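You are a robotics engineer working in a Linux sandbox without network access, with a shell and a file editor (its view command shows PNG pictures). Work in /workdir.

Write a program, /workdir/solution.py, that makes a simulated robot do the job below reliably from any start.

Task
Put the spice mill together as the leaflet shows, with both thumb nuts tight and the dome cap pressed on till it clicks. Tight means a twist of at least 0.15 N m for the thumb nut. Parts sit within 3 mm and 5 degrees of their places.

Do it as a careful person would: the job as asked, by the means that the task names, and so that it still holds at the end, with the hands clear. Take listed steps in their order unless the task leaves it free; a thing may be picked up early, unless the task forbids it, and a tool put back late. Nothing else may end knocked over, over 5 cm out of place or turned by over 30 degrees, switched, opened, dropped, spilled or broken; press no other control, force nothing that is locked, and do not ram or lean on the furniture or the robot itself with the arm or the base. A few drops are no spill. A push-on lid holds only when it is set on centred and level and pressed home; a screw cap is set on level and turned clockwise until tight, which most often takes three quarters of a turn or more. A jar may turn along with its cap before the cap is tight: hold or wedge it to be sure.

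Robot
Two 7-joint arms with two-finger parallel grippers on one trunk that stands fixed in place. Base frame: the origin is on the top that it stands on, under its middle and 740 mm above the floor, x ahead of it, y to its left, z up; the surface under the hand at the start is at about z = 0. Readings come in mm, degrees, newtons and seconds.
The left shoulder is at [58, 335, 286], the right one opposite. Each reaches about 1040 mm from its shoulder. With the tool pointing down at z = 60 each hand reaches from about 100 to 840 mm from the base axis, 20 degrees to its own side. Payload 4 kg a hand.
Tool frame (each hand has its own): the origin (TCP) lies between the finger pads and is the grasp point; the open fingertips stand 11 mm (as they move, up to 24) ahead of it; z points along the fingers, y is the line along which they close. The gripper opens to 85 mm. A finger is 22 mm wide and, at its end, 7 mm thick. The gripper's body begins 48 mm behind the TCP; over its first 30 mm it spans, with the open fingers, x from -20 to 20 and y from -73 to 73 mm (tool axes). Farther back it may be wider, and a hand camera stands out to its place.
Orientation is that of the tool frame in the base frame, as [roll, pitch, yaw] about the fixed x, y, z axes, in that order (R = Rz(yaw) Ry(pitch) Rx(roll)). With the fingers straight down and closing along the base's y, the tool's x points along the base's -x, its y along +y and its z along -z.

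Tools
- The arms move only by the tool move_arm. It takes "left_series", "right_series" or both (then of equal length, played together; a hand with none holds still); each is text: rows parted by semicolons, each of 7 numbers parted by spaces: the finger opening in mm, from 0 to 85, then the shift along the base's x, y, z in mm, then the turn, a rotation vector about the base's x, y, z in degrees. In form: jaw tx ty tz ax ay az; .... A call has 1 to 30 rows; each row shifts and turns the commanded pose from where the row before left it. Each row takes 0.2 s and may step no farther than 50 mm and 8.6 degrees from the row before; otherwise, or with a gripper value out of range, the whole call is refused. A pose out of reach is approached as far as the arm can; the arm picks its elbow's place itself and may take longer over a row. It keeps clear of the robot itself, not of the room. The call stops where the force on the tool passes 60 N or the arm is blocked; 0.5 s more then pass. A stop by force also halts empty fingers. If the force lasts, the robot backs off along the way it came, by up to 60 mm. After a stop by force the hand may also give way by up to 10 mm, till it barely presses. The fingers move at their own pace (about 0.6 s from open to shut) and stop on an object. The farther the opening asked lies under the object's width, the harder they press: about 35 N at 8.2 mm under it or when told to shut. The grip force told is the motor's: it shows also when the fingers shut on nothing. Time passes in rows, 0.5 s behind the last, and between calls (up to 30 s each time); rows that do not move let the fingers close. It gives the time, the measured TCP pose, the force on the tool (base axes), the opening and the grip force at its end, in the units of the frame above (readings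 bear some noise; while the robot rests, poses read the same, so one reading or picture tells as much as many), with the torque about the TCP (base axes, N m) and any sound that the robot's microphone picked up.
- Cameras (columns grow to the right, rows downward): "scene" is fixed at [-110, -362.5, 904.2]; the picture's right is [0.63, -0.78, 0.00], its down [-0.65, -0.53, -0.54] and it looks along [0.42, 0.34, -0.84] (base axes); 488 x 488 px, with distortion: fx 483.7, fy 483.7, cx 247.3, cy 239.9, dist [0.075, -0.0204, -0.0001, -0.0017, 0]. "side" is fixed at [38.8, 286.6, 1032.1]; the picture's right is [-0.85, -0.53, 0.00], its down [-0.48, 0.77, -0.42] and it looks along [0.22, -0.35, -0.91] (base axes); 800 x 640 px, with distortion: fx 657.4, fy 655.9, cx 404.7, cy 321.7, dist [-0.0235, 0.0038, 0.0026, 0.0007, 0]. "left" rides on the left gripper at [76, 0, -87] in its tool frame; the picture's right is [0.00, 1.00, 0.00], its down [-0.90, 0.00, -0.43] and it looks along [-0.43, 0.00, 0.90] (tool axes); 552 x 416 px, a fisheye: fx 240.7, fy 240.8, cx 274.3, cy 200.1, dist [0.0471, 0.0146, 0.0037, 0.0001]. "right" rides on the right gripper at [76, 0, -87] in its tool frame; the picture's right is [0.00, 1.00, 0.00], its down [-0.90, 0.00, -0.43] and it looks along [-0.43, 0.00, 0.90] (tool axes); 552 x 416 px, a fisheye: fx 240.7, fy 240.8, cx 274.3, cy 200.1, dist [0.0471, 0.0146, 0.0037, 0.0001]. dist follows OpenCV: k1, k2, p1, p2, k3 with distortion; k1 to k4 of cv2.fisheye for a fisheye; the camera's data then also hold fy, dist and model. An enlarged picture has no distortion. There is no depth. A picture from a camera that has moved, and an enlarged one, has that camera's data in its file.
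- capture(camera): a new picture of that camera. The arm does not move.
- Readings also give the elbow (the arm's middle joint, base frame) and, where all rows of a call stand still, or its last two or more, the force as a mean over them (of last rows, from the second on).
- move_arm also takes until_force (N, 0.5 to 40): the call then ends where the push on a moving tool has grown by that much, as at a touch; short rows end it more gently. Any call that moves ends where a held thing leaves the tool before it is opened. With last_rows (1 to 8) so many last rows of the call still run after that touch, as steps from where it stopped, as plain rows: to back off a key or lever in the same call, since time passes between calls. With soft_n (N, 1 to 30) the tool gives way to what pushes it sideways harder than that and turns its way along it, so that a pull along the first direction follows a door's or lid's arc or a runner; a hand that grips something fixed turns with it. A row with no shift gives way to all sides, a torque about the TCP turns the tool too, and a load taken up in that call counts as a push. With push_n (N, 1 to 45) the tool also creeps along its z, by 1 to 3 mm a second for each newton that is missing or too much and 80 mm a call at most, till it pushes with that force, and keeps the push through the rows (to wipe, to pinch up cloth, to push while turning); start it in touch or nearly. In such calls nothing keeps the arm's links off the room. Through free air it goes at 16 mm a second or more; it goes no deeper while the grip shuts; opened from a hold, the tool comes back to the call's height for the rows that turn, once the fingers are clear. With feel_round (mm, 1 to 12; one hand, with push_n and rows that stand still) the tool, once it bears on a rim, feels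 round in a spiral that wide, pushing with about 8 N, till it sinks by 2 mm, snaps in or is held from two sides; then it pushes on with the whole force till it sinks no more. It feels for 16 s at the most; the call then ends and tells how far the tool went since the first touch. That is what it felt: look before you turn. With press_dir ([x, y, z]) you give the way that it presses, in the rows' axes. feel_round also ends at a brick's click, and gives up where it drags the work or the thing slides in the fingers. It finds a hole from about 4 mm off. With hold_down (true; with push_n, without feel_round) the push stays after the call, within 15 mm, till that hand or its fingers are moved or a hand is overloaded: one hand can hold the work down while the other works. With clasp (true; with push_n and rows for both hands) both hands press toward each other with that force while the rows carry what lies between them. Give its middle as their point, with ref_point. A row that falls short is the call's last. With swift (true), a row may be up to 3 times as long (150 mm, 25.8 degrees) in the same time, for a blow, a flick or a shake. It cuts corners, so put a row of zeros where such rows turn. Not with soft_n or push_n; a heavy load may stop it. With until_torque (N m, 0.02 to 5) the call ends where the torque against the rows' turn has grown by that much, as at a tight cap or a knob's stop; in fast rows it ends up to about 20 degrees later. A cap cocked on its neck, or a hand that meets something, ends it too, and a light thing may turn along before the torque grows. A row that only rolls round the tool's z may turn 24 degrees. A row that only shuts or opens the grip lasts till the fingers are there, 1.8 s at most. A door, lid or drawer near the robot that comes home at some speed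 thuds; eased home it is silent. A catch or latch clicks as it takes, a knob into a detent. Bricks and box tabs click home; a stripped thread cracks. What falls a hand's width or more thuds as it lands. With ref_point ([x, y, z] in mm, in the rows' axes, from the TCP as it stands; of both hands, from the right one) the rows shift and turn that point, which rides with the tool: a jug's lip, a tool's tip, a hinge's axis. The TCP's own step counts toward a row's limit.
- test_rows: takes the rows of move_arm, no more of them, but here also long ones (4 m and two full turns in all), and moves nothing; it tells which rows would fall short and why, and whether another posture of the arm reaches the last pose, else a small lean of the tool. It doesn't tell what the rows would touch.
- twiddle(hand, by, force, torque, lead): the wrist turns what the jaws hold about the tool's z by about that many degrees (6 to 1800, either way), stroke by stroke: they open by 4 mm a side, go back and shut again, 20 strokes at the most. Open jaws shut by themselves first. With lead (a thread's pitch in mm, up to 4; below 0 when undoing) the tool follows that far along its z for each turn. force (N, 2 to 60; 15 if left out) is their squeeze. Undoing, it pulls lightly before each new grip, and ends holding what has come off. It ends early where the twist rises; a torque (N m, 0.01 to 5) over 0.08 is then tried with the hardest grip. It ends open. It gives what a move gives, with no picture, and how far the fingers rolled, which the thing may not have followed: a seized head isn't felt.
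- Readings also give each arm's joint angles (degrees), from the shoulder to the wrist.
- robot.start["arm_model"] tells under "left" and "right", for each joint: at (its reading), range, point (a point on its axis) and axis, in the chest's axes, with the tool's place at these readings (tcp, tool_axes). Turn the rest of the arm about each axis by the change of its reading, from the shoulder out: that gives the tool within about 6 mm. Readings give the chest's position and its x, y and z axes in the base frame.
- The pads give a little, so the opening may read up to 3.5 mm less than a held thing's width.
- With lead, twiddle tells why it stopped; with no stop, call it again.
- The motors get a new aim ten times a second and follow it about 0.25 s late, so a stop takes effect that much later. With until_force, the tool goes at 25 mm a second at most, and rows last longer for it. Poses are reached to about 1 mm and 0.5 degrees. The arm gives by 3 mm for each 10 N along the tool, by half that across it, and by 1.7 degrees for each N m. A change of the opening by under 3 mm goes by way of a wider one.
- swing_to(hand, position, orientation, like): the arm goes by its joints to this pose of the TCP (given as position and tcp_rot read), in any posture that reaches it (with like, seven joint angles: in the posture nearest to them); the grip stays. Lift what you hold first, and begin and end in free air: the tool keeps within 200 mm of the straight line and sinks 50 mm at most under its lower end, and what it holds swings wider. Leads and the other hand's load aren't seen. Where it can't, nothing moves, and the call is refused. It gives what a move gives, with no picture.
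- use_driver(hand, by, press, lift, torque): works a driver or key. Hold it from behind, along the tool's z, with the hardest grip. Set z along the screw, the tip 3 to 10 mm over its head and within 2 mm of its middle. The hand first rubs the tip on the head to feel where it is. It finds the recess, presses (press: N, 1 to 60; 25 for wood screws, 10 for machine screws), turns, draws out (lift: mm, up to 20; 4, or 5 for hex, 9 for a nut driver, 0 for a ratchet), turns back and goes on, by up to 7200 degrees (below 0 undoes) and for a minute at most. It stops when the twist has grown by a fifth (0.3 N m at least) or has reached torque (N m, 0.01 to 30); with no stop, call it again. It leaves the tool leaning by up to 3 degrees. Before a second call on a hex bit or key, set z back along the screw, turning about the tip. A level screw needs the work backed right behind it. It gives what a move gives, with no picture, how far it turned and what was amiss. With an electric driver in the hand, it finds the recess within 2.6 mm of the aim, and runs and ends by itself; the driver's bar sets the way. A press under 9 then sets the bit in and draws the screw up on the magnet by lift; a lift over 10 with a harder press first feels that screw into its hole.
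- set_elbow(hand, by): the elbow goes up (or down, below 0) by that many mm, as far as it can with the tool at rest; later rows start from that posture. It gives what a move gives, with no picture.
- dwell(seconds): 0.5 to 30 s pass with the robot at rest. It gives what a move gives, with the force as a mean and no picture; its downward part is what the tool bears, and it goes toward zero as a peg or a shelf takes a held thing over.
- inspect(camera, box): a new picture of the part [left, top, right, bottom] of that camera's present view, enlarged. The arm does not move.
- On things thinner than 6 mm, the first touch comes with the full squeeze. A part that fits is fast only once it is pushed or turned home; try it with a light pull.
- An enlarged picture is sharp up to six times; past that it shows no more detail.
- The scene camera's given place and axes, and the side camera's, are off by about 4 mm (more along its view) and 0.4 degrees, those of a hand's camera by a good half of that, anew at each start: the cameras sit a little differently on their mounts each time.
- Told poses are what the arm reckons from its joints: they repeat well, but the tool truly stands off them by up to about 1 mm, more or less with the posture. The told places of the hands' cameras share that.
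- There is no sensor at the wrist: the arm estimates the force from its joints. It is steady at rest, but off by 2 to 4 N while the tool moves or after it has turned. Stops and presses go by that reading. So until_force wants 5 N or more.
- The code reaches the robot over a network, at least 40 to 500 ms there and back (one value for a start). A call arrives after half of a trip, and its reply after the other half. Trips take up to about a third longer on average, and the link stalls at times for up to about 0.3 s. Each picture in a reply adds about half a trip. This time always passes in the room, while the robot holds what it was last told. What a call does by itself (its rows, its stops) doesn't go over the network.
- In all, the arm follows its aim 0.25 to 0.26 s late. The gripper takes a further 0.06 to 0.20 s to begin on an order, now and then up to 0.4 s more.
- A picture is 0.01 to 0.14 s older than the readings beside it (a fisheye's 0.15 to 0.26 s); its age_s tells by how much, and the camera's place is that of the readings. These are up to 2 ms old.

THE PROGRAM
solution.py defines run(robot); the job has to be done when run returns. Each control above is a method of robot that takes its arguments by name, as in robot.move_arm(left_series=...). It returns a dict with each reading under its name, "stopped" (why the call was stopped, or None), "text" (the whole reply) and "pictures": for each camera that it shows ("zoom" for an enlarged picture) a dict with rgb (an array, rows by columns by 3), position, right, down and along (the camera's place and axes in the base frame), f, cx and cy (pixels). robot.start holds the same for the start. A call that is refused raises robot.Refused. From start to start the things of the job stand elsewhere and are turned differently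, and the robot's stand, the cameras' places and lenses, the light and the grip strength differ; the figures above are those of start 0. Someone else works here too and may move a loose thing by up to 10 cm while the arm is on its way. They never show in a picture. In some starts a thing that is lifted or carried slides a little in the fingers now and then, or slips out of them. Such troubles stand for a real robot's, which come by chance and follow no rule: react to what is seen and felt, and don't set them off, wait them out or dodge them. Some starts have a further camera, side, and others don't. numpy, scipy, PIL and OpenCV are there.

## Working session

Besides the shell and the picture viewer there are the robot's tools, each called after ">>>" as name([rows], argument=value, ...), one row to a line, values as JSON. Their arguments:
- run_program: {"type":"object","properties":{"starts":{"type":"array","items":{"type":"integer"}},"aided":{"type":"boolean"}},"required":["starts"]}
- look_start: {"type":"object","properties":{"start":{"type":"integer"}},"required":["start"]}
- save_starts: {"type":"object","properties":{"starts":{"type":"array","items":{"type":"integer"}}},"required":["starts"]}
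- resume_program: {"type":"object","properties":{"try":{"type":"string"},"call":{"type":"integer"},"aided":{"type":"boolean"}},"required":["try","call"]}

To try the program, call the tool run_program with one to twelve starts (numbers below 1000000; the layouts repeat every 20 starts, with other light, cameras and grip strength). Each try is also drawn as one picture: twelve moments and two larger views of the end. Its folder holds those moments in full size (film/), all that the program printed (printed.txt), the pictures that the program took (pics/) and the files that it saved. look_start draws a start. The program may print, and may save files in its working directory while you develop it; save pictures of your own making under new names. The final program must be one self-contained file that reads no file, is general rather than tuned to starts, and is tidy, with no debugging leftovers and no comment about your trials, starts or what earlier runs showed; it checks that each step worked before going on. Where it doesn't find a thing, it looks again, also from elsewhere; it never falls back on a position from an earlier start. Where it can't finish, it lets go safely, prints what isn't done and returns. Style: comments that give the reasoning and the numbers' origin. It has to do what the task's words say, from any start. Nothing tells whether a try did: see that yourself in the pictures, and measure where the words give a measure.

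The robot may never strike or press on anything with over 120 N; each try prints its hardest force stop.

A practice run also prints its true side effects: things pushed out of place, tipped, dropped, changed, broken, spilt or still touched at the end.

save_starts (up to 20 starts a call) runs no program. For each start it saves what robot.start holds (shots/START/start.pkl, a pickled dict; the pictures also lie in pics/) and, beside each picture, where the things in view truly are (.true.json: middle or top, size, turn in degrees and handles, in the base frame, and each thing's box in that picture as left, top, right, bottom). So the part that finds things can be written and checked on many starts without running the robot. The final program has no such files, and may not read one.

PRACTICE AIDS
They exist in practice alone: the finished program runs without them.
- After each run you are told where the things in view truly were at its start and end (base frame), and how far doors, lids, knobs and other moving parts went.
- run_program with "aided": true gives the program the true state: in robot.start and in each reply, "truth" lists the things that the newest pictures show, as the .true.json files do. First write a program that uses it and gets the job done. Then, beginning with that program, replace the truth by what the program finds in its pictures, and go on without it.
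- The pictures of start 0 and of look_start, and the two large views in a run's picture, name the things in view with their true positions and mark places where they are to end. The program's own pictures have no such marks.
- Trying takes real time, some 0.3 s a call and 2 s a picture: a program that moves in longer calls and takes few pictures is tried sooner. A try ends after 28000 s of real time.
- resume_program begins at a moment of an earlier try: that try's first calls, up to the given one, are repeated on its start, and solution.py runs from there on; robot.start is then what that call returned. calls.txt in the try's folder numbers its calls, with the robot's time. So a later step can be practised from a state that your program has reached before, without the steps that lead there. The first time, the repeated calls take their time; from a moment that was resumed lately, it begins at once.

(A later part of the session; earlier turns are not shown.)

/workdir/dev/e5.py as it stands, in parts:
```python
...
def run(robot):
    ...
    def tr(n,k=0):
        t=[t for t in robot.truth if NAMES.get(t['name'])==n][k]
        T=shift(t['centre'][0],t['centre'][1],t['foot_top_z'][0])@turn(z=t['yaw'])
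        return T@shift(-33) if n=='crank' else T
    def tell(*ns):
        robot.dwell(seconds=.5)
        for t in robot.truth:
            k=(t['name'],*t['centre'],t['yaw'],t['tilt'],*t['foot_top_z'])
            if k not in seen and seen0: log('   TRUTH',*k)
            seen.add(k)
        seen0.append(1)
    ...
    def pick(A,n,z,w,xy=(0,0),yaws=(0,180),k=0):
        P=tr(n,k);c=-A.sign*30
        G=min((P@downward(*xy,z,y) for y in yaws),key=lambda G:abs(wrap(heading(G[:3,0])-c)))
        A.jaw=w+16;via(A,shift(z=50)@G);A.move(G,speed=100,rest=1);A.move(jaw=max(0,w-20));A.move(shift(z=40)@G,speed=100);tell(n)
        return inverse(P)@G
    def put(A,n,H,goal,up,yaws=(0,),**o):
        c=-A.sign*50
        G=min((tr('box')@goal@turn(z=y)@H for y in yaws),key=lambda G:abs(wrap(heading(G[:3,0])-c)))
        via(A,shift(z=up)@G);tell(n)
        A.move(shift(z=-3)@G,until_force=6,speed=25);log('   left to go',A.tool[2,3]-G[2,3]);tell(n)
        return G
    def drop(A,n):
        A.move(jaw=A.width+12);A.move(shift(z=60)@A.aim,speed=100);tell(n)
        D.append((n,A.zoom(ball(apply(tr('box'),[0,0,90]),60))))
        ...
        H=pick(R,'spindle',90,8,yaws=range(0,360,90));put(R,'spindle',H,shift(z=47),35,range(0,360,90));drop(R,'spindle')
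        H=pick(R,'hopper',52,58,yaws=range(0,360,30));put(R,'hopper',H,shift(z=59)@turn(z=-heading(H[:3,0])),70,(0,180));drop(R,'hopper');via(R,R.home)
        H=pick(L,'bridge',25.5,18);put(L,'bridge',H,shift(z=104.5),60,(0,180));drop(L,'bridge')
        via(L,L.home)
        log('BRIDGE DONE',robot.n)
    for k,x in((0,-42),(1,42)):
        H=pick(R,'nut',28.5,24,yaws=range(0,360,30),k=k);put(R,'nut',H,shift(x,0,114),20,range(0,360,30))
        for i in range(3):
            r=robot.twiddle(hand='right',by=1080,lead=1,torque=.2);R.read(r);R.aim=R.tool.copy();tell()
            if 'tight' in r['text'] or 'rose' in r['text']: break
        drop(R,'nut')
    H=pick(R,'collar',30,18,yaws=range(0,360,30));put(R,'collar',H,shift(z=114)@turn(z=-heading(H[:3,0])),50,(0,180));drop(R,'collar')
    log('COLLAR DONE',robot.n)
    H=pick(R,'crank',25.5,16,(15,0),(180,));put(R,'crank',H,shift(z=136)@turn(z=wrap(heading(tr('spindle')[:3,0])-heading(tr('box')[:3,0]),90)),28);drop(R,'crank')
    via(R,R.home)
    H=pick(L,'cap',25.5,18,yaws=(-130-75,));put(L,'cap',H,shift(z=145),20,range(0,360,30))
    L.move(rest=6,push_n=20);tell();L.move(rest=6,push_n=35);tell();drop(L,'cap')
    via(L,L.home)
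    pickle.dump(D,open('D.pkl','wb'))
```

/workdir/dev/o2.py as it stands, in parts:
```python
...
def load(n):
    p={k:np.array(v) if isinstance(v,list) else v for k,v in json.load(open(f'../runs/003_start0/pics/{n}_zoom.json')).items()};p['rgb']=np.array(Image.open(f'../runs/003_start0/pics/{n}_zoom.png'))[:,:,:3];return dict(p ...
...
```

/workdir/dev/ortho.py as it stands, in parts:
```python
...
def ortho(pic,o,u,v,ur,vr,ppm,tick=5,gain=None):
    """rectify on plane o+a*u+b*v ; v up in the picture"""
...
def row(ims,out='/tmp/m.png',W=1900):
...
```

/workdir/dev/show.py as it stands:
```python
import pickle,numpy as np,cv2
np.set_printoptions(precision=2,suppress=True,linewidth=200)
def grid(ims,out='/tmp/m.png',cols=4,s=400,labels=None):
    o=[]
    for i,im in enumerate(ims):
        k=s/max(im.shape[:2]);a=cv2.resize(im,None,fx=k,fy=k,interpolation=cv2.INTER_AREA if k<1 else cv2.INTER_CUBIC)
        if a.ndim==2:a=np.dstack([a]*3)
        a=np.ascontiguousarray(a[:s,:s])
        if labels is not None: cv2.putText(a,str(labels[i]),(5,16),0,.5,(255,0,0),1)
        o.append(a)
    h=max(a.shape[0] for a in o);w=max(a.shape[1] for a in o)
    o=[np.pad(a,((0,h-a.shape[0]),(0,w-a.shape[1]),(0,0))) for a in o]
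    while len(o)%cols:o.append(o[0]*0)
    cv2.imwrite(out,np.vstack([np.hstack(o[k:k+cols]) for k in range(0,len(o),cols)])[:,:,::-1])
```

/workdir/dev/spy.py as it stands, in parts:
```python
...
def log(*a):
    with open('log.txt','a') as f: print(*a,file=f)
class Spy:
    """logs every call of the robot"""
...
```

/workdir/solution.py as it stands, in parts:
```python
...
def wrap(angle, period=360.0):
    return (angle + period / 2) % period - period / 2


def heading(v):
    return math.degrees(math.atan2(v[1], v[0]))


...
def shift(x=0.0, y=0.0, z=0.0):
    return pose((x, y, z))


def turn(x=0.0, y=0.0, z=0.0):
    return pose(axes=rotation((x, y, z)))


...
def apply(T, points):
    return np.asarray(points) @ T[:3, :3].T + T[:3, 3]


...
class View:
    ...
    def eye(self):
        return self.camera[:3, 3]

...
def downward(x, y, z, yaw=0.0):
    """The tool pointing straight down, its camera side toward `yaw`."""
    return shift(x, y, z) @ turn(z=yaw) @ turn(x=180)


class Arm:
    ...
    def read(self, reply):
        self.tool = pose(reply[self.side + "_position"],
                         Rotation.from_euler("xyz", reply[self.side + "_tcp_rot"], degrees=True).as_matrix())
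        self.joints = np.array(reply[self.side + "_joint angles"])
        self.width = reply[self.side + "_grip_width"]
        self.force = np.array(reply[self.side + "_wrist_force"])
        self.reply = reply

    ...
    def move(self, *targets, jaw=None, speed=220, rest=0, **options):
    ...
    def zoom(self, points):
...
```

```bash
cd /workdir; sed 's/| q.*//' runs/009_start14/log.txt | grep -E "TRUTH|=|DONE|stop|reach|sound|heard" | cut -c1-520
```

```text
   TRUTH little mill drawer 194.0 -304.0 58.0 164.0 0 40.0 76.0
   TRUTH little mill drawer 241.0 8.0 29.0 -106.0 0 11.0 47.0
14 mo l until_force=6 t44 213,15.7,35.9 179.9,0,163.8 F-1.4,-0.9,-0.5 Mz-0.03 w58/27 stopped in row 2 (left hand): FORCE; .. line, as far along as the tool got 
   TRUTH wooden mill box 349.0 -22.0 62.0 -106.0 0 0.0 124.0
   TRUTH little mill drawer 242.0 7.0 29.0 -106.0 0 11.0 47.0
   TRUTH little mill drawer 245.0 9.0 18.0 -106.0 0 0.0 36.0
20 mo l until_force=6 t52 243.4,8.9,36.1 -179.9,-0.2,164 F0.5,-2.6,3.3 Mz0.05 w56.1/26 stopped in row 2 (left hand): FORCE; .. line, as far along as the tool got 
   TRUTH wooden mill box 351.0 -23.0 62.0 -106.0 0 0.0 124.0
23 mo l  t56 257.6,27.6,259.8 179.9,0.5,177.3 F0.2,-2.6,0.5 Mz0.07 w0/21 heard: thud / stopped in row 9 (left hand): the held thing left the tool; the commanded pose is now the measured one 
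   TRUTH little mill drawer 204.0 -85.0 40.0 -31.0 90 -7.0 87.0
   TRUTH grinding ring 350.0 357.0 10.0 -166.0 0 0.0 20.0
31 mo l until_force=6 t74 350,-22.8,81.1 -180,-0.1,-106.5 F1.2,0.1,1.6 Mz0.14 w23.9/0  
   TRUTH grinding spindle 222.0 227.0 93.0 -176.0 0 39.0 147.0
   TRUTH grinding spindle 350.0 -20.0 135.0 -107.0 0 81.0 189.0
45 mo r until_force=6 t101 350.5,-22.7,142.8 -180,0.2,74.1 F0,1.5,1.7 Mz0.12 w8/26 stopped in row 8 (right hand): FORCE; .. line, as far along as the tool got 
   TRUTH grinding spindle 351.0 -20.0 106.0 -107.0 0 52.0 160.0
   TRUTH grinding spindle 350.0 -23.0 100.0 -106.0 0 47.0 154.0
   TRUTH brass hopper 229.0 316.0 63.0 -168.0 0 40.0 85.0
   TRUTH brass hopper 351.0 -22.0 148.0 -129.0 0 125.0 170.0
58 mo r until_force=6 t124 351.4,-23.1,114.9 179.9,-0.1,74 F0.8,-2.2,-0.3 Mz0.1 w57.5/26 stopped in row 15 (right hand): FORCE; .. line, as far along as the tool got 
   TRUTH brass hopper 351.0 -22.0 82.0 -129.0 0 60.0 105.0
   TRUTH bearing bridge 439.0 203.0 44.0 109.0 0 40.0 49.0
   TRUTH bearing bridge 349.0 -24.0 167.0 74.0 0 162.0 171.0
72 mo l until_force=6 t149 350.5,-23.7,165.3 179.8,0.1,-106.3 F-0.2,-0.2,-0.2 Mz-0.04 w18.1/26 stopped in row 7 (left hand): FORCE; .. line, as far along as the tool got 
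   TRUTH bearing bridge 350.0 -24.0 142.0 74.0 0 137.0 146.0
   TRUTH bearing bridge 351.0 -23.0 110.0 73.0 0 105.0 114.0
BRIDGE DONE 78
82 mo r  t171 224,-90.7,63 -179.9,-0.1,30.9 F2.3,-2.5,11.6 Mz-0.09 w42.8/7 stopped in row 2 (right hand): the held thing left the tool; the commanded pose is now the measured one 
   TRUTH little mill drawer 190.0 -62.0 40.0 -50.0 91 7.0 72.0
   TRUTH thumb nut 223.0 -91.0 7.0 -10.0 4 -1.0 15.0
84 mo r  t173 223.4,-89,91.4 -179.9,-0.7,31.1 F-1.5,-2.6,2.7 Mz-0.01 w33.6/8 stopped in row 3 (right hand): the held thing left the tool; the commanded pose is now the measured one 
   TRUTH little mill drawer 189.0 -59.0 35.0 -61.0 90 -4.0 75.0
   TRUTH thumb nut 224.0 -91.0 7.0 -10.0 0 0.0 14.0
86 mo r until_force=6 t181 320.8,-16.1,126 179.9,0.3,40.1 F-2.4,1,-0.1 Mz-0.22 w33.6/8 stopped in row 28 (right hand): FORCE; .. line, as far along as the tool got 
   TRUTH grinding spindle 352.0 -22.0 100.0 -107.0 0 47.0 154.0
   TRUTH brass hopper 366.0 -18.0 84.0 -148.0 4 59.0 109.0
   TRUTH bearing bridge 351.0 -22.0 112.0 74.0 4 105.0 120.0
88 tw r by=1080 lead=1 torque=0.2 t191 320.8,-15.9,124.9 180,-0.1,40.4 F-1.8,0.4,-1.2 Mz-0.16 w33.6/8 fingers rolled: 0.0 / strokes: 0 / stopped: the jaws are shut, and hold nothing 
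90 tw r by=1080 lead=1 torque=0.2 t195 320.8,-15.9,124.9 180,-0.1,40.4 F-1.5,0.8,-1.8 Mz-0.18 w33.6/8 fingers rolled: 0.0 / strokes: 0 / stopped: the jaws are shut, and hold nothing 
92 tw r by=1080 lead=1 torque=0.2 t198 320.8,-15.9,124.9 180,-0.1,40.4 F-1.7,0.8,-1.3 Mz-0.2 w33.6/8 fingers rolled: 0.0 / strokes: 0 / stopped: the jaws are shut, and hold nothing 
   TRUTH grinding spindle 351.0 -23.0 100.0 -106.0 0 47.0 154.0
   TRUTH brass hopper 362.0 -22.0 82.0 -143.0 0 60.0 105.0
   TRUTH bearing bridge 351.0 -23.0 110.0 74.0 0 105.0 114.0
   TRUTH thumb nut 336.0 -163.0 47.0 -31.0 0 40.0 54.0
   TRUTH thumb nut 339.0 -63.0 141.0 -17.0 0 134.0 148.0
105 mo r until_force=6 t218 339.4,-64.3,147 179.9,-0.2,44.1 F-0.9,0.3,0.3 Mz0.19 w22.1/25 stopped in row 5 (right hand): FORCE; .. line, as far along as the tool got 
   TRUTH thumb nut 339.0 -63.0 126.0 -23.0 0 119.0 133.0
107 tw r by=1080 lead=1 torque=0.2 t283 339.2,-64.1,146.6 -179.5,0.6,-176.2 F0.4,1.3,-0.8 Mz0.03 w34.4/0 fingers rolled: 940.0 / strokes: 6 
   TRUTH bearing bridge 350.0 -24.0 110.0 74.0 0 105.0 114.0
   TRUTH thumb nut 339.0 -64.0 124.0 116.0 0 117.0 131.0
109 tw r by=1080 lead=1 torque=0.2 t356 338.7,-64.2,145.9 -179.1,0.3,-176.1 F1.2,2.1,0.3 Mz0.13 w34.4/0 fingers rolled: 900.0 / strokes: 6 
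   TRUTH wooden mill box 350.0 -23.0 62.0 -106.0 0 0.0 124.0
   TRUTH brass hopper 361.0 -22.0 82.0 -144.0 0 60.0 105.0
   TRUTH thumb nut 338.0 -64.0 122.0 -64.0 0 115.0 129.0
111 tw r by=1080 lead=1 torque=0.2 t397 338.8,-64.1,145.6 -179.7,-0.6,-106.5 F-0.1,0.3,-0.7 Mz0.1 w34.4/0 fingers rolled: 336.0 / strokes: 4 / stopped: the twist at the wrist rose to the torque asked for 
   TRUTH grinding spindle 350.0 -23.0 100.0 -107.0 0 47.0 154.0
   TRUTH thumb nut 338.0 -64.0 121.0 -40.0 0 114.0 128.0
   TRUTH steel collar 99.0 -87.0 51.0 -17.0 0 40.0 62.0
   TRUTH steel collar 350.0 -22.0 175.0 13.0 0 164.0 186.0
124 mo r until_force=6 t421 350.1,-23.4,143.8 179.9,0,73.5 F-0.7,2.4,1 Mz0.16 w16.8/26 stopped in row 11 (right hand): FORCE; .. line, as far along as the tool got 
   TRUTH steel collar 350.0 -23.0 125.0 7.0 1 114.0 136.0
   TRUTH steel collar 350.0 -23.0 125.0 7.0 0 114.0 136.0
COLLAR DONE 129
   TRUTH mill crank 362.0 -325.0 59.0 125.0 0 40.0 78.0
   TRUTH mill crank 341.0 -53.0 181.0 -107.0 5 158.0 204.0
137 mo r until_force=6 t445 346.6,-36.2,179.3 -179.8,-0.1,73.1 F0.3,-1,1.8 Mz0.08 w16/26 stopped in row 4 (right hand): FORCE; .. line, as far along as the tool got 
   TRUTH mill crank 341.0 -53.0 170.0 -107.0 5 148.0 193.0
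   TRUTH mill crank 336.0 -292.0 11.0 53.0 82 -3.0 25.0
   TRUTH dome cap 50.0 -95.0 49.0 130.0 0 40.0 57.0
   TRUTH dome cap 351.0 -22.0 175.0 163.0 0 167.0 184.0
151 mo l until_force=6 t470 349.5,-22.7,170.9 180,-0.2,-40.9 F-1.4,-1.6,-1.1 Mz0 w17.6/26 stopped in row 5 (left hand): FORCE; .. line, as far along as the tool got 
   TRUTH grinding spindle 350.0 -23.0 100.0 -105.0 1 46.0 154.0
   TRUTH dome cap 350.0 -22.0 156.0 163.0 0 148.0 165.0
153 mo l push_n=20 t474 349.6,-23.9,167.1 -180,-0.8,-40.9 F-1.5,3.2,19.4 Mz-0.06 w17.6/26 heard: snap 
   TRUTH grinding spindle 350.0 -24.0 100.0 -105.0 1 46.0 154.0
   TRUTH bearing bridge 350.0 -24.0 109.0 74.0 0 105.0 114.0
   TRUTH steel collar 350.0 -24.0 125.0 7.0 0 114.0 136.0
   TRUTH dome cap 351.0 -25.0 155.0 162.0 1 146.0 164.0
155 mo l push_n=35 t477 350.5,-24.8,158.5 180,-1.1,-40.9 F-5.3,4.5,34.5 Mz-0.1 w17.6/26  
   TRUTH grinding spindle 350.0 -24.0 100.0 -105.0 0 47.0 154.0
   TRUTH steel collar 350.0 -24.0 125.0 8.0 0 114.0 136.0
   TRUTH dome cap 350.0 -24.0 155.0 162.0 0 147.0 164.0
```

```bash
cd /workdir; sed -n 1,20p runs/009_start14/log.txt | cut -c1-170; cat > dev/e6.py <<'E'
import sys;sys.path.insert(0,'/workdir/dev')
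from spy import *
def run(robot):
    robot=Spy(robot);D=[]
    log(robot.start.keys())
    st=pickle.load(open('/workdir/shots/14/start.pkl','rb'));now=robot.start;robot.start=st
    L,R=Arm(robot,'left'),Arm(robot,'right')
    for A in(L,R):A.read(now);A.aim=A.tool.copy()
    ball=lambda c,r:np.array(c)+r*np.r_[np.eye(3),-np.eye(3)]
    B=shift(347,-22)@turn(z=-106)
    R.move(downward(300,-260,250,70),jaw=0)
    for T in (B@shift(190,-60,80)@turn(z=0)@turn(y=55)@turn(x=180)@turn(z=180),):
        R.move(T,rest=2);D.append(R.zoom(ball(apply(B,[0,-55,25]),45)));D.append(R.zoom(ball(apply(B,[0,-55,25]),110)))
    pickle.dump(D,open('D.pkl','wb'))
E
cat src/[1-5]*.py dev/e6.py > solution.py; head -16 runs/009_start14/calls.txt | cut -c1-100
```

```text
2 mo l  t2 429.8,299.4,380.2 -179.9,0.3,180 F0.2,1.9,0 Mz-0.16 w85.3/0  | q -50,27,-86,83,27,94,146
3 mo r  t4 430.4,-300.1,379.9 -180,0,179.9 F-2.8,-0.1,0.1 Mz-0.03 w85.3/0  | q -2,8,-7,84,1,88,174
4 sw l  t12 430.2,329.9,329.9 179.9,0,-0.1 F-0.4,-0.3,2.8 Mz0.12 w85.3/0  | q -2,8,-2,93,0,78,0
5 sw r  t22 430.2,-329.5,330.3 179.9,0.1,0 F-2.7,-3.4,1.8 Mz0.25 w85.3/0  | q 1,9,1,93,0,79,0
6 mo l  t27 202.4,-274.1,74.8 -180,0.1,73.9 F-1.2,-0.2,1.8 Mz0.15 w74.3/0  | q 88,56,25,64,-23,65,-137
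7 mo l  t28 201.6,-274.1,24.5 -180,0.1,73.9 F2.7,2.2,4.6 Mz0.25 w74.3/0  | q 88,60,24,66,-24,59,-136
8 mo l  t30 202,-275,24.9 -180,0.2,73.9 F1.2,0.2,2.7 Mz0.3 w58/26  | q 88,60,24,66,-24,59,-136
9 mo l  t31 201.9,-274.2,64.5 -180,0,73.9 F1.2,-0.6,0.7 Mz0.21 w58/25  | q 88,56,25,64,-23,64,-137
   TRUTH little mill drawer 194.0 -304.0 58.0 164.0 0 40.0 76.0
11 mo l  t39 209.1,-54.6,260.1 -179.8,0.1,-130.5 F1.1,0.9,-0.5 Mz0.12 w58/26  | q 57,18,-16,95,5,68,56
12 mo l  t42 211.6,16.3,36.2 179.9,0,164.2 F-0.9,0.8,1.7 Mz-0.07 w58/26  | q 52,35,-16,124,22,24,110
   TRUTH little mill drawer 241.0 8.0 29.0 -106.0 0 11.0 47.0
14 mo l until_force=6 t44 213,15.7,35.9 179.9,0,163.8 F-1.4,-0.9,-0.5 Mz-0.03 w58/27 stopped in row 2 (left hand): FORCE; .. line, as far along as the tool got | q 52,35,
   TRUTH wooden mill box 349.0 -22.0 62.0 -106.0 0 0.0 124.0
   TRUTH little mill drawer 242.0 7.0 29.0 -106.0 0 11.0 47.0
16 mo l  t47 212.9,15.8,35.8 179.9,0,163.8 F-1.3,-0.1,0 Mz-0.01 w69.9/0  | q 52,35,-16,124,23,24,110
17 mo l  t48 243.2,8.5,35.9 179.9,-0.2,164.3 F-1.7,-0.9,-0.5 Mz-0.11 w69.9/0  | q 48,36,-17,120,23,27,113
18 mo l  t49 243,8.8,36.1 -179.9,0,164.3 F-0.5,0.1,-2 Mz-0.08 w56.1/26  | q 48,36,-17,120,23,26,113
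   TRUTH little mill drawer 245.0 9.0 18.0 -106.0 0 0.0 36.0
20 mo l until_force=6 t52 243.4,8.9,36.1 -179.9,-0.2,164 F0.5,-2.6,3.3 Mz0.05 w56.1/26 stopped in row 2 (left hand): FORCE; .. line, as far along as the tool got | q 47,3
1 1.1 s dwell
2 2.0 s move_arm
3 4.0 s move_arm
4 12.2 s swing_to
5 21.8 s swing_to
6 26.9 s move_arm
7 28.4 s move_arm
8 29.6 s move_arm
9 30.7 s move_arm
10 31.9 s dwell
11 38.6 s move_arm
12 42.1 s move_arm
13 43.2 s dwell
14 44.4 s move_arm
15 45.5 s dwell
16 46.8 s move_arm
```

>>> resume_program(try="009_start14", call=13, aided=true)

```text
start 14: the program ran to its end; ended at 48 s after 4 calls; force stops 0; side effects: mill drawer is still touched; picture: runs/010_start14/film.png
truly, at the start (base frame, mm): wooden mill box middle [347.0, -22.0, 62.0], turned -106.0 degrees; little mill drawer middle [194.0, -304.0, 18.0], turned 164.0 degrees; grinding ring middle [431.0, 333.0, 10.0], turned -158.0 degrees; grinding spindle middle [222.0, 226.0, 54.0], turned -176.0 degrees; brass hopper middle [229.0, 315.0, 22.0], turned -168.0 degrees; bearing bridge middle [440.0, 203.0, 5.0], turned 109.0 degrees; steel collar middle [99.0, -87.0, 11.0], turned -16.0 degrees; mill crank middle [361.0, -326.0, 19.0], turned 124.0 degrees; thumb nut middle [225.0, -91.0, 7.0], turned 1.0 degrees; thumb nut middle [336.0, -164.0, 7.0], turned -30.0 degrees; dome cap middle [50.0, -95.0, 9.0], turned 130.0 degrees; leaflet middle [567.0, -83.0, 133.0], turned -91.0 degrees; spindle holder middle [340.0, 150.0, 8.0], turned -90.0 degrees
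truly, at the end (base frame, mm): wooden mill box middle [347.0, -22.0, 62.0], turned -106.0 degrees; little mill drawer middle [241.0, 8.0, 29.0], turned -106.0 degrees; grinding ring middle [431.0, 333.0, 10.0], turned -158.0 degrees; grinding spindle middle [222.0, 226.0, 54.0], turned -176.0 degrees; brass hopper middle [229.0, 315.0, 22.0], turned -168.0 degrees; bearing bridge middle [440.0, 203.0, 5.0], turned 109.0 degrees; steel collar middle [99.0, -87.0, 11.0], turned -16.0 degrees; mill crank middle [361.0, -326.0, 19.0], turned 124.0 degrees; thumb nut middle [225.0, -91.0, 7.0], turned 1.0 degrees; thumb nut middle [336.0, -164.0, 7.0], turned -30.0 degrees; dome cap middle [50.0, -95.0, 9.0], turned 130.0 degrees; spindle holder middle [340.0, 150.0, 8.0], turned -90.0 degrees; leaflet middle [567.0, -83.0, 133.0], turned -91.0 degrees
```

```bash
cd /workdir/dev; cat ../runs/010_start14/log.txt | cut -c1-700; python3 -c "
from show import *
D=pickle.load(open('../runs/010_start14/D.pkl','rb'));grid([(255*(d['rgb']/255.)**.7).astype(np.uint8) for d in D],cols=2,s=600)"
```

```text
dict_keys(['stopped', 'text', 't', 'left_position', 'left_tcp_rot', 'left_wrist_force', 'left_mean force', 'left_moment', 'left_grip_width', 'left_grip_force', 'left_joint angles', 'left_elbow', 'right_position', 'right_tcp_rot', 'right_wrist_force', 'right_mean force', 'right_moment', 'right_grip_width', 'right_grip_force', 'right_joint angles', 'right_elbow', 'chest position', 'chest axes', 'truth', 'pictures', 'arm_model'])
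1 mo r  t46 299.1,-260.7,249.2 -179.7,0,70 F-2.2,-1.3,0.4 Mz0.2 w0/19  | q 6,-4,-9,121,-1,62,55
2 mo r  t48 271.2,-228.5,174.4 -179.2,-24.6,71.4 F-2,-2.5,1.4 Mz-0.01 w0/19 right hand out of reach, approached as far as the arm can: row 4 (row 4: joint 4 at its end (1 is at the shoulder); short by 24.0 mm and 7.0 degrees) | q 1,-2,9,145,-39,40,110
3 inspect {'camera': 'right', 'box': [191, 1, 283, 93]}
4 inspect {'camera': 'right', 'box': [155, 0, 321, 165]}
```

View /tmp/m.png

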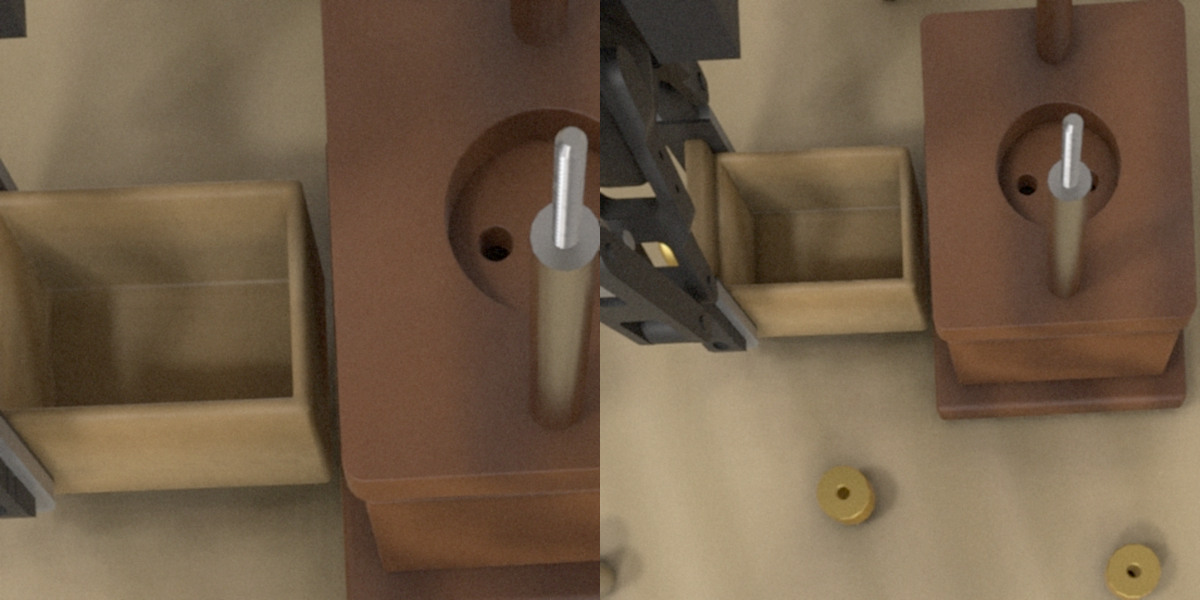

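```bash
cd /workdir/dev; python3 - <<'E'
from ortho import *
ims=[]
for r in('004','005','006'):
    D=pickle.load(open(f'../runs/{r}_start0/D.pkl','rb'))
    for i,d in enumerate(D):
        if 'box' in d['name'] or 'draw' in d['name']: print(r,i,d['name'],np.array(d['pic']['position']))
for s in(0,2,4,7,8,17):
    D=pickle.load(open(f'../runs/007_start{s}/D.pkl','rb'))['D']
    for i,d in enumerate(D):
        if 'box' in d['name']:
            t=d['truth'];a=np.radians(t['yaw']);u=np.array([np.cos(a),np.sin(a),0]);f=np.array([np.sin(a),-np.cos(a),0]);c=np.array([*t['centre'][:2],0])
            e=np.array(d['pic']['position'])-c;print(s,i,e@u,e@f,e[2])
E
```

```text
004 17 drawer [ 300.9 -272.5  222.2]
004 18 drawer [ 271.7 -229.6  222.5]
004 19 drawer [ 220.8 -243.6  222.2]
004 22 drawer [ 436.1 -337.3  167.5]
004 23 box [ 341.2 -140.4  185.2]
004 24 box [ 341.2 -140.4  185.2]
004 25 box [ 341.1 -140.4  185.2]
005 33 drawer-pre [ 266.  -297.2  308.2]
005 34 drawer-in [ 266.  -297.2  308.1]
005 35 drawer-side [330.  167.  172.5]
005 36 drawer-side [330.  167.1 172.6]
005 37 drawer-below [330.  167.1 172.5]
006 31 drawer-pre [ 292.4 -304.7  240.1]
006 32 drawer-in [ 292.4 -304.8  240.2]
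006 33 drawer-side [402.4 255.3 358. ]
006 34 drawer-side [402.4 255.2 358. ]
006 35 drawer-below [402.4 255.1 358. ]
0 8 45.607448105124625 -71.05160573370856 415.3
0 11 -48.70460016186867 13.608523912331616 275.9
0 12 30.41954792780972 40.086046248884266 247.0
0 13 27.302411443651472 -42.57309396040614 276.5
0 25 33.39107026924032 38.088534052581416 276.9
0 26 23.281687945618664 -44.91484171632841 247.9
0 27 -50.456227999982886 -7.865688527633277 276.5
2 11 -74.27029036387871 40.832878532686685 295.9
2 12 -74.37022944658064 40.82938858301644 296.0
2 13 -29.502646435141273 -40.55433211536157 276.8
2 21 44.800641357040824 -93.79361670176604 416.9
2 25 41.20853634856167 -28.179008712324688 276.9
2 26 -41.190127093195315 -29.655580082784038 247.5
2 27 -13.855053590407358 50.04695285436407 276.9
4 10 14.380426765409211 49.5237652652209 275.9
4 11 40.61052050531759 -28.837399749061646 246.8
4 12 -42.462126877655905 -27.8298002333084 275.5
4 17 340.4122474660567 -147.41313298043755 416.9
4 25 44.66706859427322 -22.338598505602125 276.6
4 26 -36.88835224690613 -35.86055588677027 247.4
4 27 -20.75685208764405 45.964041286767504 276.7
7 7 25.125545464798787 -120.57664353056246 415.7
7 11 -51.14440657499252 9.676242870652997 276.1
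7 12 24.719755918791318 43.261341487699866 246.8
7 13 31.36314052125905 -39.21674918505816 276.1
7 25 23.944670046298267 44.46518611648787 276.6
7 26 33.91000287979509 -38.65684550881368 247.7
7 27 -47.39315539387918 -19.889414818229824 276.3
8 11 -7.835617897923464 -49.270407874887155 276.6
8 12 -44.446134028008295 26.125680277541523 246.7
8 13 38.62778821856852 33.494088692505414 276.0
8 18 -317.9855275012138 177.56140993970175 417.3
8 25 -46.09861602747592 22.066209469488424 276.9
8 26 36.964152107423594 34.151595262582575 247.1
8 27 20.737738788760105 -46.569799118411 277.2
17 7 92.7721975872943 -80.3930927059286 415.8
17 11 -50.42682057403215 -7.038875392729072 275.6
17 12 10.707833779893345 48.56286951717509 246.1
17 13 42.901367153786694 -27.76999633302088 276.4
17 25 18.015330154480147 46.547802090164026 277.5
17 26 37.22547536837529 -33.91200353265028 247.6
17 27 -45.11726656791435 -23.103078960168023 277.6
```

```bash
cd /workdir/dev; python3 - <<'E'
from ortho import *
D=pickle.load(open(f'../runs/004_start0/D.pkl','rb'))
a=np.radians(2);u=np.array([np.cos(a),np.sin(a),0]);f=np.array([np.sin(a),-np.cos(a),0]);c=np.array([262,78,0])
ims=[(255*(D[i]['pic']['rgb']/255.)**.6).astype(np.uint8) for i in(23,24,25)]
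ims+=[ortho(D[23]['pic'],c+46*f,u,[0,0,1],(-80,80),(-15,70),7,gain=.5)]
row(ims)
E
```

```text
(no output)
```

View /tmp/m.png

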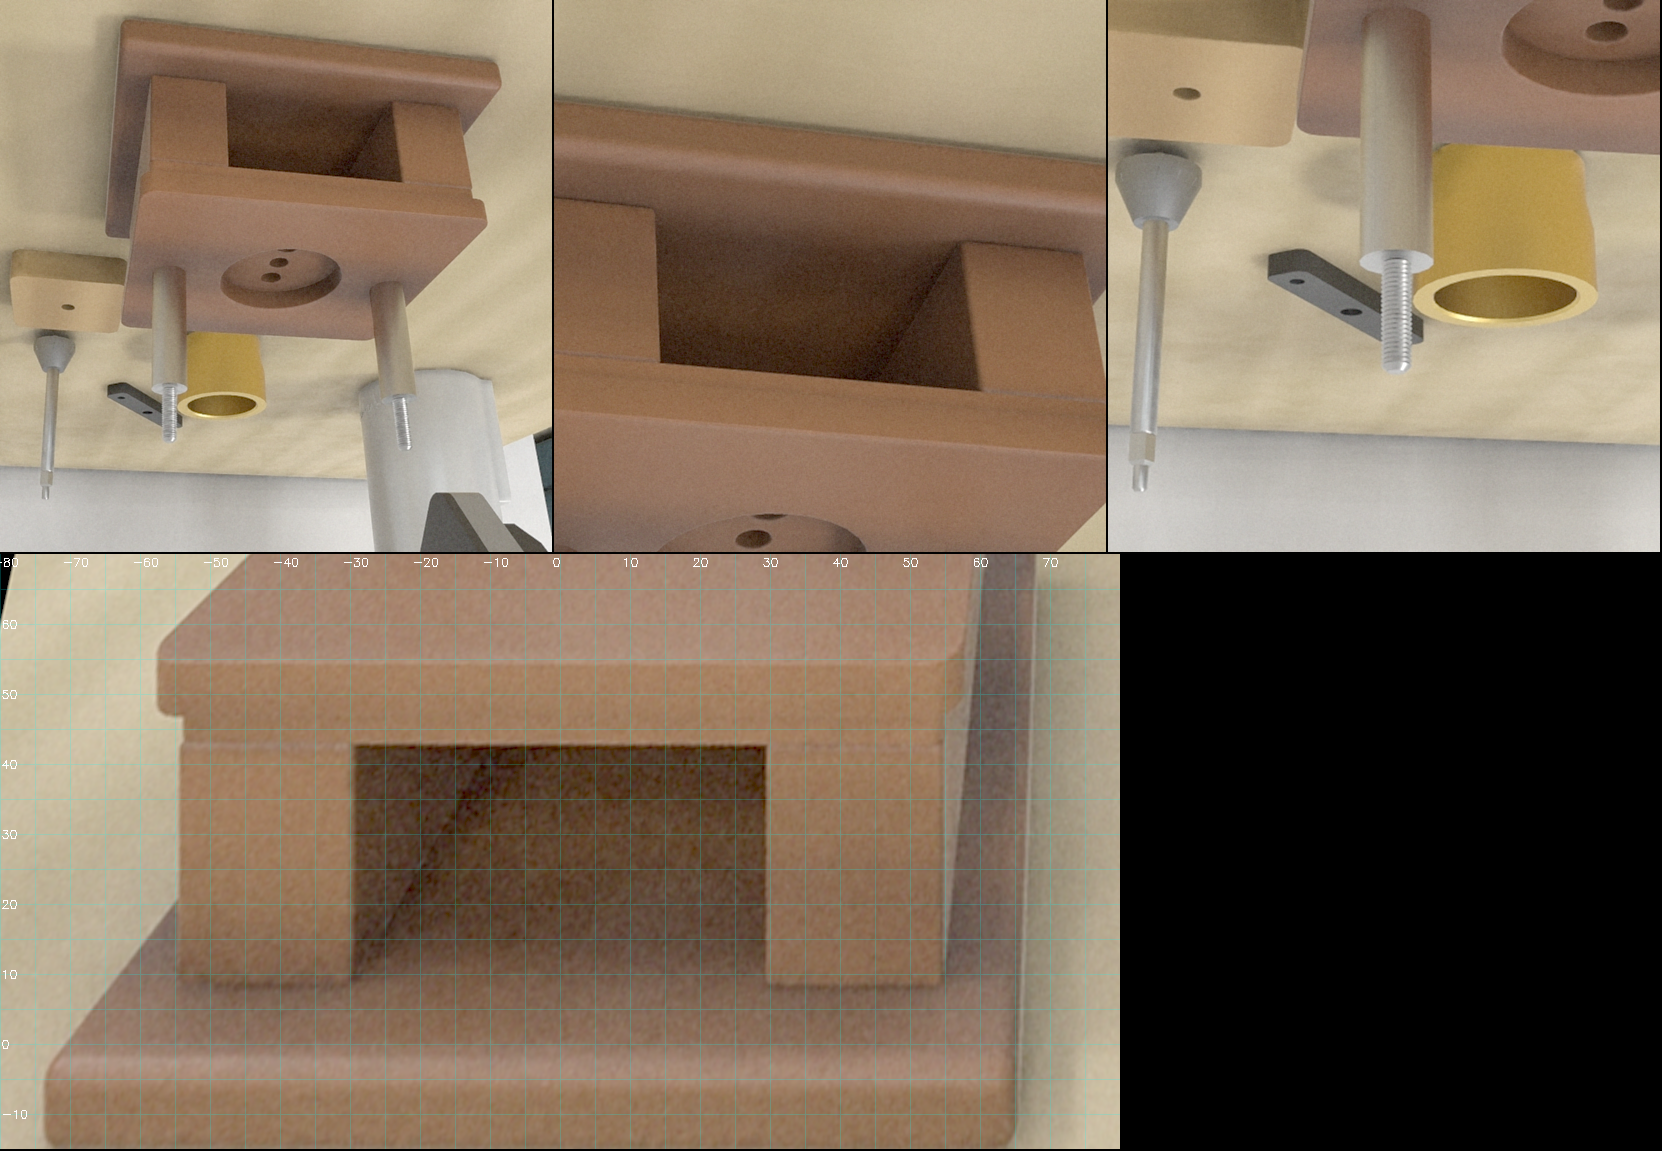

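```bash
cd /workdir; python3 - <<'E'
s=open('dev/e5.py').read()
s=s.replace(",11)@H",",13.2)@H").replace("shift(0,-20.5-33.5+3,13.2)","shift(0,-20.5-33.5+4,13.2)")
s=s.replace("by=1080,lead=1,torque=.2","by=1800,lead=.8,torque=.25")
s=s.replace("H=pick(R,'crank',25.5,16,(15,0),(180,));put(R,'crank',H,shift(z=136)@turn(z=wrap(heading(tr('spindle')[:3,0])-heading(tr('box')[:3,0]),90)),28);drop(R,'crank')",
"H=pick(R,'crank',25.5,16,(22,0),(180,));put(R,'crank',H,shift(z=137)@turn(z=wrap(heading(tr('spindle')[:3,0])-heading(tr('box')[:3,0]),90)),28)\n    R.move(shift(z=-8)@R.aim,until_force=10,speed=15);tell();drop(R,'crank')")
s=s.replace("until_force=6,speed=25);log","until_force=9,speed=25);log")
open('dev/e5.py','w').write(s)
E
cat src/[1-5]*.py dev/e5.py > solution.py
```

```text
(no output)
```

>>> run_program(starts=[14], aided=true)

```text
start 14: the program ran to its end; ended at 546 s after 165 calls; force stops 0; side effects: none; picture: runs/011_start14/film.png
truly, at the start (base frame, mm): wooden mill box middle [347.0, -22.0, 62.0], turned -106.0 degrees; little mill drawer middle [194.0, -304.0, 18.0], turned 164.0 degrees; grinding ring middle [431.0, 333.0, 10.0], turned -158.0 degrees; grinding spindle middle [222.0, 226.0, 54.0], turned -176.0 degrees; brass hopper middle [229.0, 315.0, 22.0], turned -168.0 degrees; bearing bridge middle [440.0, 203.0, 5.0], turned 109.0 degrees; steel collar middle [99.0, -87.0, 11.0], turned -16.0 degrees; mill crank middle [361.0, -326.0, 19.0], turned 124.0 degrees; thumb nut middle [225.0, -91.0, 7.0], turned 1.0 degrees; thumb nut middle [336.0, -164.0, 7.0], turned -30.0 degrees; dome cap middle [50.0, -95.0, 9.0], turned 130.0 degrees; leaflet middle [567.0, -83.0, 133.0], turned -91.0 degrees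; spindle holder middle [340.0, 150.0, 8.0], turned -90.0 degrees
truly, at the end (base frame, mm): wooden mill box middle [346.0, -23.0, 62.0], turned -106.0 degrees; little mill drawer middle [328.0, -17.0, 30.0], turned -106.0 degrees; grinding ring middle [346.0, -23.0, 62.0], turned 135.0 degrees; grinding spindle middle [353.0, -67.0, 73.0], turned 163.0 degrees; brass hopper middle [340.0, -16.0, 91.0], turned -138.0 degrees; bearing bridge middle [432.0, -79.0, 9.0], turned -124.0 degrees; steel collar middle [335.0, -10.0, 83.0], turned 78.0 degrees; mill crank middle [396.0, -71.0, 41.0], turned -5.0 degrees; thumb nut middle [306.0, -29.0, 69.0], turned 125.0 degrees; thumb nut middle [335.0, -63.0, 121.0], turned 116.0 degrees; dome cap middle [155.0, -274.0, 9.0], turned 62.0 degrees; spindle holder middle [340.0, 150.0, 8.0], turned -90.0 degrees; leaflet middle [567.0, -83.0, 133.0], turned -91.0 degrees
```

```bash
cd /workdir; sed 's/| q.*//; s/.. line, as far.*//' runs/011_start14/log.txt | grep -E "TRUTH|=|DONE|stop|reach|sound|heard|to go" | cut -c1-320
```

```text
   TRUTH little mill drawer 194.0 -304.0 58.0 164.0 0 40.0 76.0
   TRUTH little mill drawer 242.0 8.0 31.0 -106.0 0 13.0 49.0
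14 mo l until_force=6 t47 287,-4.8,38 180,0,164.3 F-3.2,2.4,-0.9 Mz0.13 w58/27  
   TRUTH little mill drawer 317.0 -13.0 31.0 -106.0 0 13.0 49.0
   TRUTH little mill drawer 317.0 -13.0 30.0 -106.0 0 12.0 48.0
20 mo l until_force=6 t55 267.2,0.7,38 180,-0.1,163.8 F-2.6,1.3,0.2 Mz-0.03 w0/16  
   TRUTH little mill drawer 328.0 -16.0 30.0 -106.0 0 12.0 48.0
   TRUTH grinding ring 430.0 333.0 49.0 -158.0 0 39.0 59.0
   TRUTH grinding ring 348.0 -20.0 77.0 134.0 0 67.0 87.0
32 mo l until_force=9 t80 348.3,-21.6,91.6 -180,-0.1,-105.8 F-0.2,0.9,-3.5 Mz-0.1 w44.1/26 stopped in row 4 (left hand): FORCE; 
   left to go 7.600000000000023
   TRUTH grinding ring 349.0 -20.0 70.0 134.0 10 55.0 85.0
   TRUTH grinding ring 347.0 -20.0 67.0 135.0 13 51.0 82.0
   TRUTH grinding spindle 222.0 227.0 94.0 -176.0 0 40.0 147.0
   TRUTH grinding spindle 347.0 -19.0 136.0 -118.0 0 82.0 189.0
46 mo r until_force=9 t106 346.8,-21.4,156.6 179.9,0.1,73.8 F1.6,1.2,1.5 Mz0.08 w7.6/26 stopped in row 5 (right hand): FORCE; 
   left to go 19.600000000000023
   TRUTH grinding ring 346.0 -22.0 62.0 135.0 0 52.0 72.0
   TRUTH grinding spindle 347.0 -19.0 120.0 -118.0 0 66.0 174.0
   TRUTH grinding spindle 349.0 -39.0 102.0 -117.0 22 45.0 159.0
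   TRUTH brass hopper 228.0 316.0 62.0 -168.0 0 39.0 84.0
   TRUTH grinding spindle 349.0 -40.0 102.0 -117.0 23 45.0 158.0
   TRUTH brass hopper 346.0 -21.0 151.0 -136.0 0 129.0 174.0
59 mo r until_force=9 t129 347.4,-20.2,127 179.7,-0.3,74.4 F2.2,2.7,1.5 Mz0.3 w58/26 stopped in row 14 (right hand): FORCE; 
   left to go 16.00000000000003
   TRUTH grinding ring 346.0 -22.0 65.0 135.0 7 51.0 78.0
   TRUTH grinding spindle 351.0 -66.0 70.0 140.0 104 42.0 99.0
   TRUTH brass hopper 346.0 -22.0 98.0 -136.0 8 70.0 126.0
   TRUTH grinding ring 346.0 -22.0 62.0 134.0 0 52.0 72.0
   TRUTH grinding spindle 351.0 -64.0 73.0 157.0 98 49.0 97.0
   TRUTH brass hopper 341.0 -14.0 91.0 -139.0 24 56.0 125.0
   TRUTH bearing bridge 439.0 202.0 44.0 109.0 0 40.0 49.0
   TRUTH bearing bridge 346.0 -23.0 168.0 74.0 0 163.0 172.0
73 mo l until_force=9 t154 346.4,-22.1,149.6 -179.6,0.2,-106.1 F-0.6,2,0.9 Mz0.17 w18.1/26 stopped in row 11 (left hand): FORCE; 
   left to go 19.600000000000023
   TRUTH grinding spindle 351.0 -64.0 73.0 159.0 97 50.0 96.0
   TRUTH bearing bridge 346.0 -22.0 127.0 74.0 0 122.0 132.0
   TRUTH grinding spindle 351.0 -64.0 73.0 160.0 97 50.0 96.0
   TRUTH bearing bridge 345.0 -21.0 125.0 72.0 14 111.0 140.0
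BRIDGE DONE 79
   TRUTH thumb nut 225.0 -90.0 48.0 1.0 1 41.0 55.0
   TRUTH thumb nut 359.0 19.0 142.0 14.0 1 134.0 149.0
87 mo r until_force=9 t178 358.4,18.4,149.6 -179.9,0.2,44 F0.3,-1.5,2.3 Mz0.15 w22.5/26 stopped in row 5 (right hand): FORCE; 
   left to go 7.100000000000023
   TRUTH grinding spindle 351.0 -64.0 73.0 158.0 98 50.0 96.0
   TRUTH bearing bridge 345.0 -20.0 125.0 72.0 13 110.0 141.0
   TRUTH thumb nut 359.0 19.0 130.0 22.0 5 121.0 138.0
89 tw r by=1800 lead=0.8 torque=0.25 t216 360.5,17.8,162.4 179.6,0.8,13.9 F2.7,-1.6,1.2 Mz-0.02 w0/21 fingers rolled: 390.0 / strokes: 3 / stopped: the grip shut on nothing 
   TRUTH grinding spindle 352.0 -64.0 73.0 163.0 96 51.0 96.0
   TRUTH brass hopper 341.0 -15.0 91.0 -139.0 24 56.0 125.0
   TRUTH bearing bridge 342.0 -19.0 124.0 67.0 16 107.0 141.0
   TRUTH thumb nut 357.0 22.0 127.0 -5.0 34 113.0 142.0
91 tw r by=1800 lead=0.8 torque=0.25 t219 360.5,17.8,162.4 179.6,0.8,13.9 F2.4,-1.4,0.9 Mz-0.01 w0/22 fingers rolled: 0.0 / strokes: 0 / stopped: the jaws are shut, and hold nothing 
   TRUTH grinding spindle 352.0 -64.0 74.0 165.0 96 52.0 96.0
   TRUTH thumb nut 357.0 23.0 127.0 -5.0 33 113.0 142.0
93 tw r by=1800 lead=0.8 torque=0.25 t222 360.5,17.8,162.5 179.6,0.8,13.9 F2.7,-1.5,0.9 Mz-0.02 w0/21 fingers rolled: 0.0 / strokes: 0 / stopped: the jaws are shut, and hold nothing 
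   TRUTH grinding spindle 352.0 -65.0 74.0 167.0 95 52.0 95.0
   TRUTH bearing bridge 342.0 -19.0 124.0 66.0 16 107.0 140.0
   TRUTH grinding spindle 352.0 -65.0 74.0 168.0 95 52.0 95.0
   TRUTH thumb nut 358.0 20.0 127.0 -8.0 15 116.0 138.0
   TRUTH thumb nut 336.0 -163.0 47.0 -31.0 0 40.0 54.0
   TRUTH grinding spindle 352.0 -65.0 74.0 169.0 95 53.0 95.0
   TRUTH bearing bridge 341.0 -19.0 125.0 66.0 15 115.0 135.0
   TRUTH thumb nut 355.0 20.0 133.0 -8.0 15 122.0 144.0
   TRUTH thumb nut 334.0 -61.0 141.0 -25.0 0 134.0 148.0
106 mo r until_force=9 t241 335.2,-63,149.2 179.9,0,44 F2.2,-1.1,2 Mz0.03 w22.5/25 stopped in row 5 (right hand): FORCE; 
   left to go 6.700000000000017
   TRUTH grinding spindle 352.0 -64.0 75.0 177.0 93 56.0 94.0
   TRUTH bearing bridge 338.0 -20.0 132.0 69.0 27 104.0 160.0
   TRUTH thumb nut 307.0 -29.0 70.0 127.0 51 54.0 87.0
   TRUTH thumb nut 335.0 -62.0 128.0 -25.0 0 121.0 135.0
108 tw r by=1800 lead=0.8 torque=0.25 t306 335.5,-62.7,149.6 -179.5,0.4,-176 F3.6,3.5,2.1 Mz-0.06 w34.4/0 fingers rolled: 940.0 / strokes: 6 
   TRUTH grinding spindle 352.0 -65.0 76.0 -174.0 90 59.0 92.0
   TRUTH brass hopper 340.0 -15.0 91.0 -139.0 24 56.0 125.0
   TRUTH bearing bridge 431.0 -79.0 9.0 -124.0 90 0.0 18.0
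   TRUTH thumb nut 306.0 -28.0 69.0 125.0 41 54.0 85.0
   TRUTH thumb nut 335.0 -62.0 124.0 117.0 0 117.0 131.0
110 tw r by=1800 lead=0.8 torque=0.25 t379 335.3,-62.7,148.9 -179.1,-0.1,-176.3 F1.9,2.4,-0.2 Mz0.06 w34.4/0 fingers rolled: 900.0 / strokes: 6 
   TRUTH wooden mill box 346.0 -22.0 62.0 -106.0 0 0.0 124.0
   TRUTH little mill drawer 328.0 -17.0 30.0 -106.0 0 12.0 48.0
   TRUTH grinding ring 346.0 -23.0 62.0 134.0 0 52.0 72.0
   TRUTH thumb nut 335.0 -63.0 122.0 -64.0 0 115.0 129.0
112 tw r by=1800 lead=0.8 torque=0.25 t449 334.2,-62.8,151.8 -179.9,-1,-73.9 F0.7,1.2,1.4 Mz-0.03 w0/21 fingers rolled: 516.0 / strokes: 6 / stopped: the grip shut on nothing 
   TRUTH wooden mill box 346.0 -23.0 62.0 -106.0 0 0.0 124.0
   TRUTH grinding ring 346.0 -23.0 62.0 135.0 0 52.0 72.0
   TRUTH thumb nut 306.0 -29.0 69.0 125.0 41 54.0 85.0
   TRUTH thumb nut 335.0 -63.0 121.0 116.0 0 114.0 128.0
   TRUTH steel collar 99.0 -87.0 51.0 -21.0 0 40.0 62.0
   TRUTH steel collar 346.0 -22.0 173.0 7.0 0 162.0 184.0
125 mo r until_force=9 t472 346.4,-22,153.4 -179.9,0,73.7 F-1.3,0,-0.6 Mz-0.02 w16.8/26 stopped in row 11 (right hand): FORCE; 
   left to go 9.400000000000034
   TRUTH grinding spindle 353.0 -65.0 75.0 179.0 92 56.0 94.0
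   TRUTH steel collar 346.0 -22.0 133.0 7.0 2 122.0 144.0
   TRUTH grinding spindle 353.0 -66.0 75.0 176.0 93 55.0 94.0
   TRUTH brass hopper 340.0 -15.0 91.0 -138.0 24 56.0 125.0
   TRUTH steel collar 336.0 -10.0 83.0 77.0 180 72.0 94.0
COLLAR DONE 130
   TRUTH mill crank 361.0 -326.0 59.0 125.0 0 40.0 78.0
   TRUTH mill crank 343.0 -57.0 184.0 -94.0 3 163.0 205.0
138 mo r until_force=9 t496 344.9,-46.1,158.9 180,0,86.1 F1.8,0.4,-1.1 Mz0.16 w16/26  
   left to go -3.5999999999999375
   TRUTH mill crank 343.0 -58.0 151.0 -94.0 8 126.0 175.0
140 mo r until_force=10 t499 345.1,-45.5,157 -180,0.3,86 F-0.8,-0.7,0 Mz-0.06 w16/26 stopped in row 3 (right hand): FORCE; 
   TRUTH grinding spindle 353.0 -66.0 75.0 177.0 93 55.0 94.0
   TRUTH mill crank 343.0 -58.0 149.0 -94.0 6 126.0 172.0
   TRUTH grinding spindle 353.0 -66.0 71.0 145.0 103 43.0 98.0
   TRUTH bearing bridge 432.0 -79.0 9.0 -124.0 90 0.0 18.0
   TRUTH mill crank 396.0 -71.0 41.0 -5.0 129 -5.0 86.0
   TRUTH dome cap 50.0 -95.0 49.0 130.0 0 40.0 57.0
152 mo l  t521 226.3,-52.2,260.5 179.4,-0.1,-54.8 F-1.4,-1.2,0 Mz-0.04 w0/21 heard: thud / stopped in row 12 (left hand): the held thing left the tool; the commanded pose is now the measured one 
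   TRUTH dome cap 155.0 -274.0 9.0 62.0 131 -5.0 23.0
154 mo l until_force=9 t529 342.7,-25.2,170.7 179.9,0.1,-41.5 F-1.7,1,1.2 Mz0.2 w0/21  
155 mo l until_force=9 t530 345.9,-24.5,167.4 179.9,0,-41 F-0.3,-1.2,-1.7 Mz-0.06 w0/21  
   left to go -3.0999999999999375
157 mo l push_n=20 t533 347.6,-25.7,145.9 179.9,-0.6,-41.1 F-0.6,3.1,19.9 Mz-0.22 w0/16  
   TRUTH grinding spindle 353.0 -67.0 70.0 157.0 103 42.0 99.0
   TRUTH brass hopper 341.0 -16.0 91.0 -138.0 22 56.0 125.0
159 mo l push_n=35 t536 350,-26.8,145.4 179.8,-1.4,-41 F-4.4,5.1,34.8 Mz-0.12 w0/16  
   TRUTH grinding ring 346.0 -23.0 62.0 135.0 2 52.0 73.0
   TRUTH grinding spindle 353.0 -67.0 69.0 158.0 104 39.0 100.0
   TRUTH brass hopper 342.0 -17.0 92.0 -138.0 20 58.0 126.0
   TRUTH steel collar 336.0 -11.0 84.0 78.0 178 73.0 95.0
   TRUTH grinding spindle 353.0 -67.0 73.0 163.0 98 49.0 96.0
   TRUTH brass hopper 340.0 -16.0 91.0 -138.0 24 56.0 125.0
   TRUTH steel collar 335.0 -10.0 83.0 78.0 180 72.0 94.0
```

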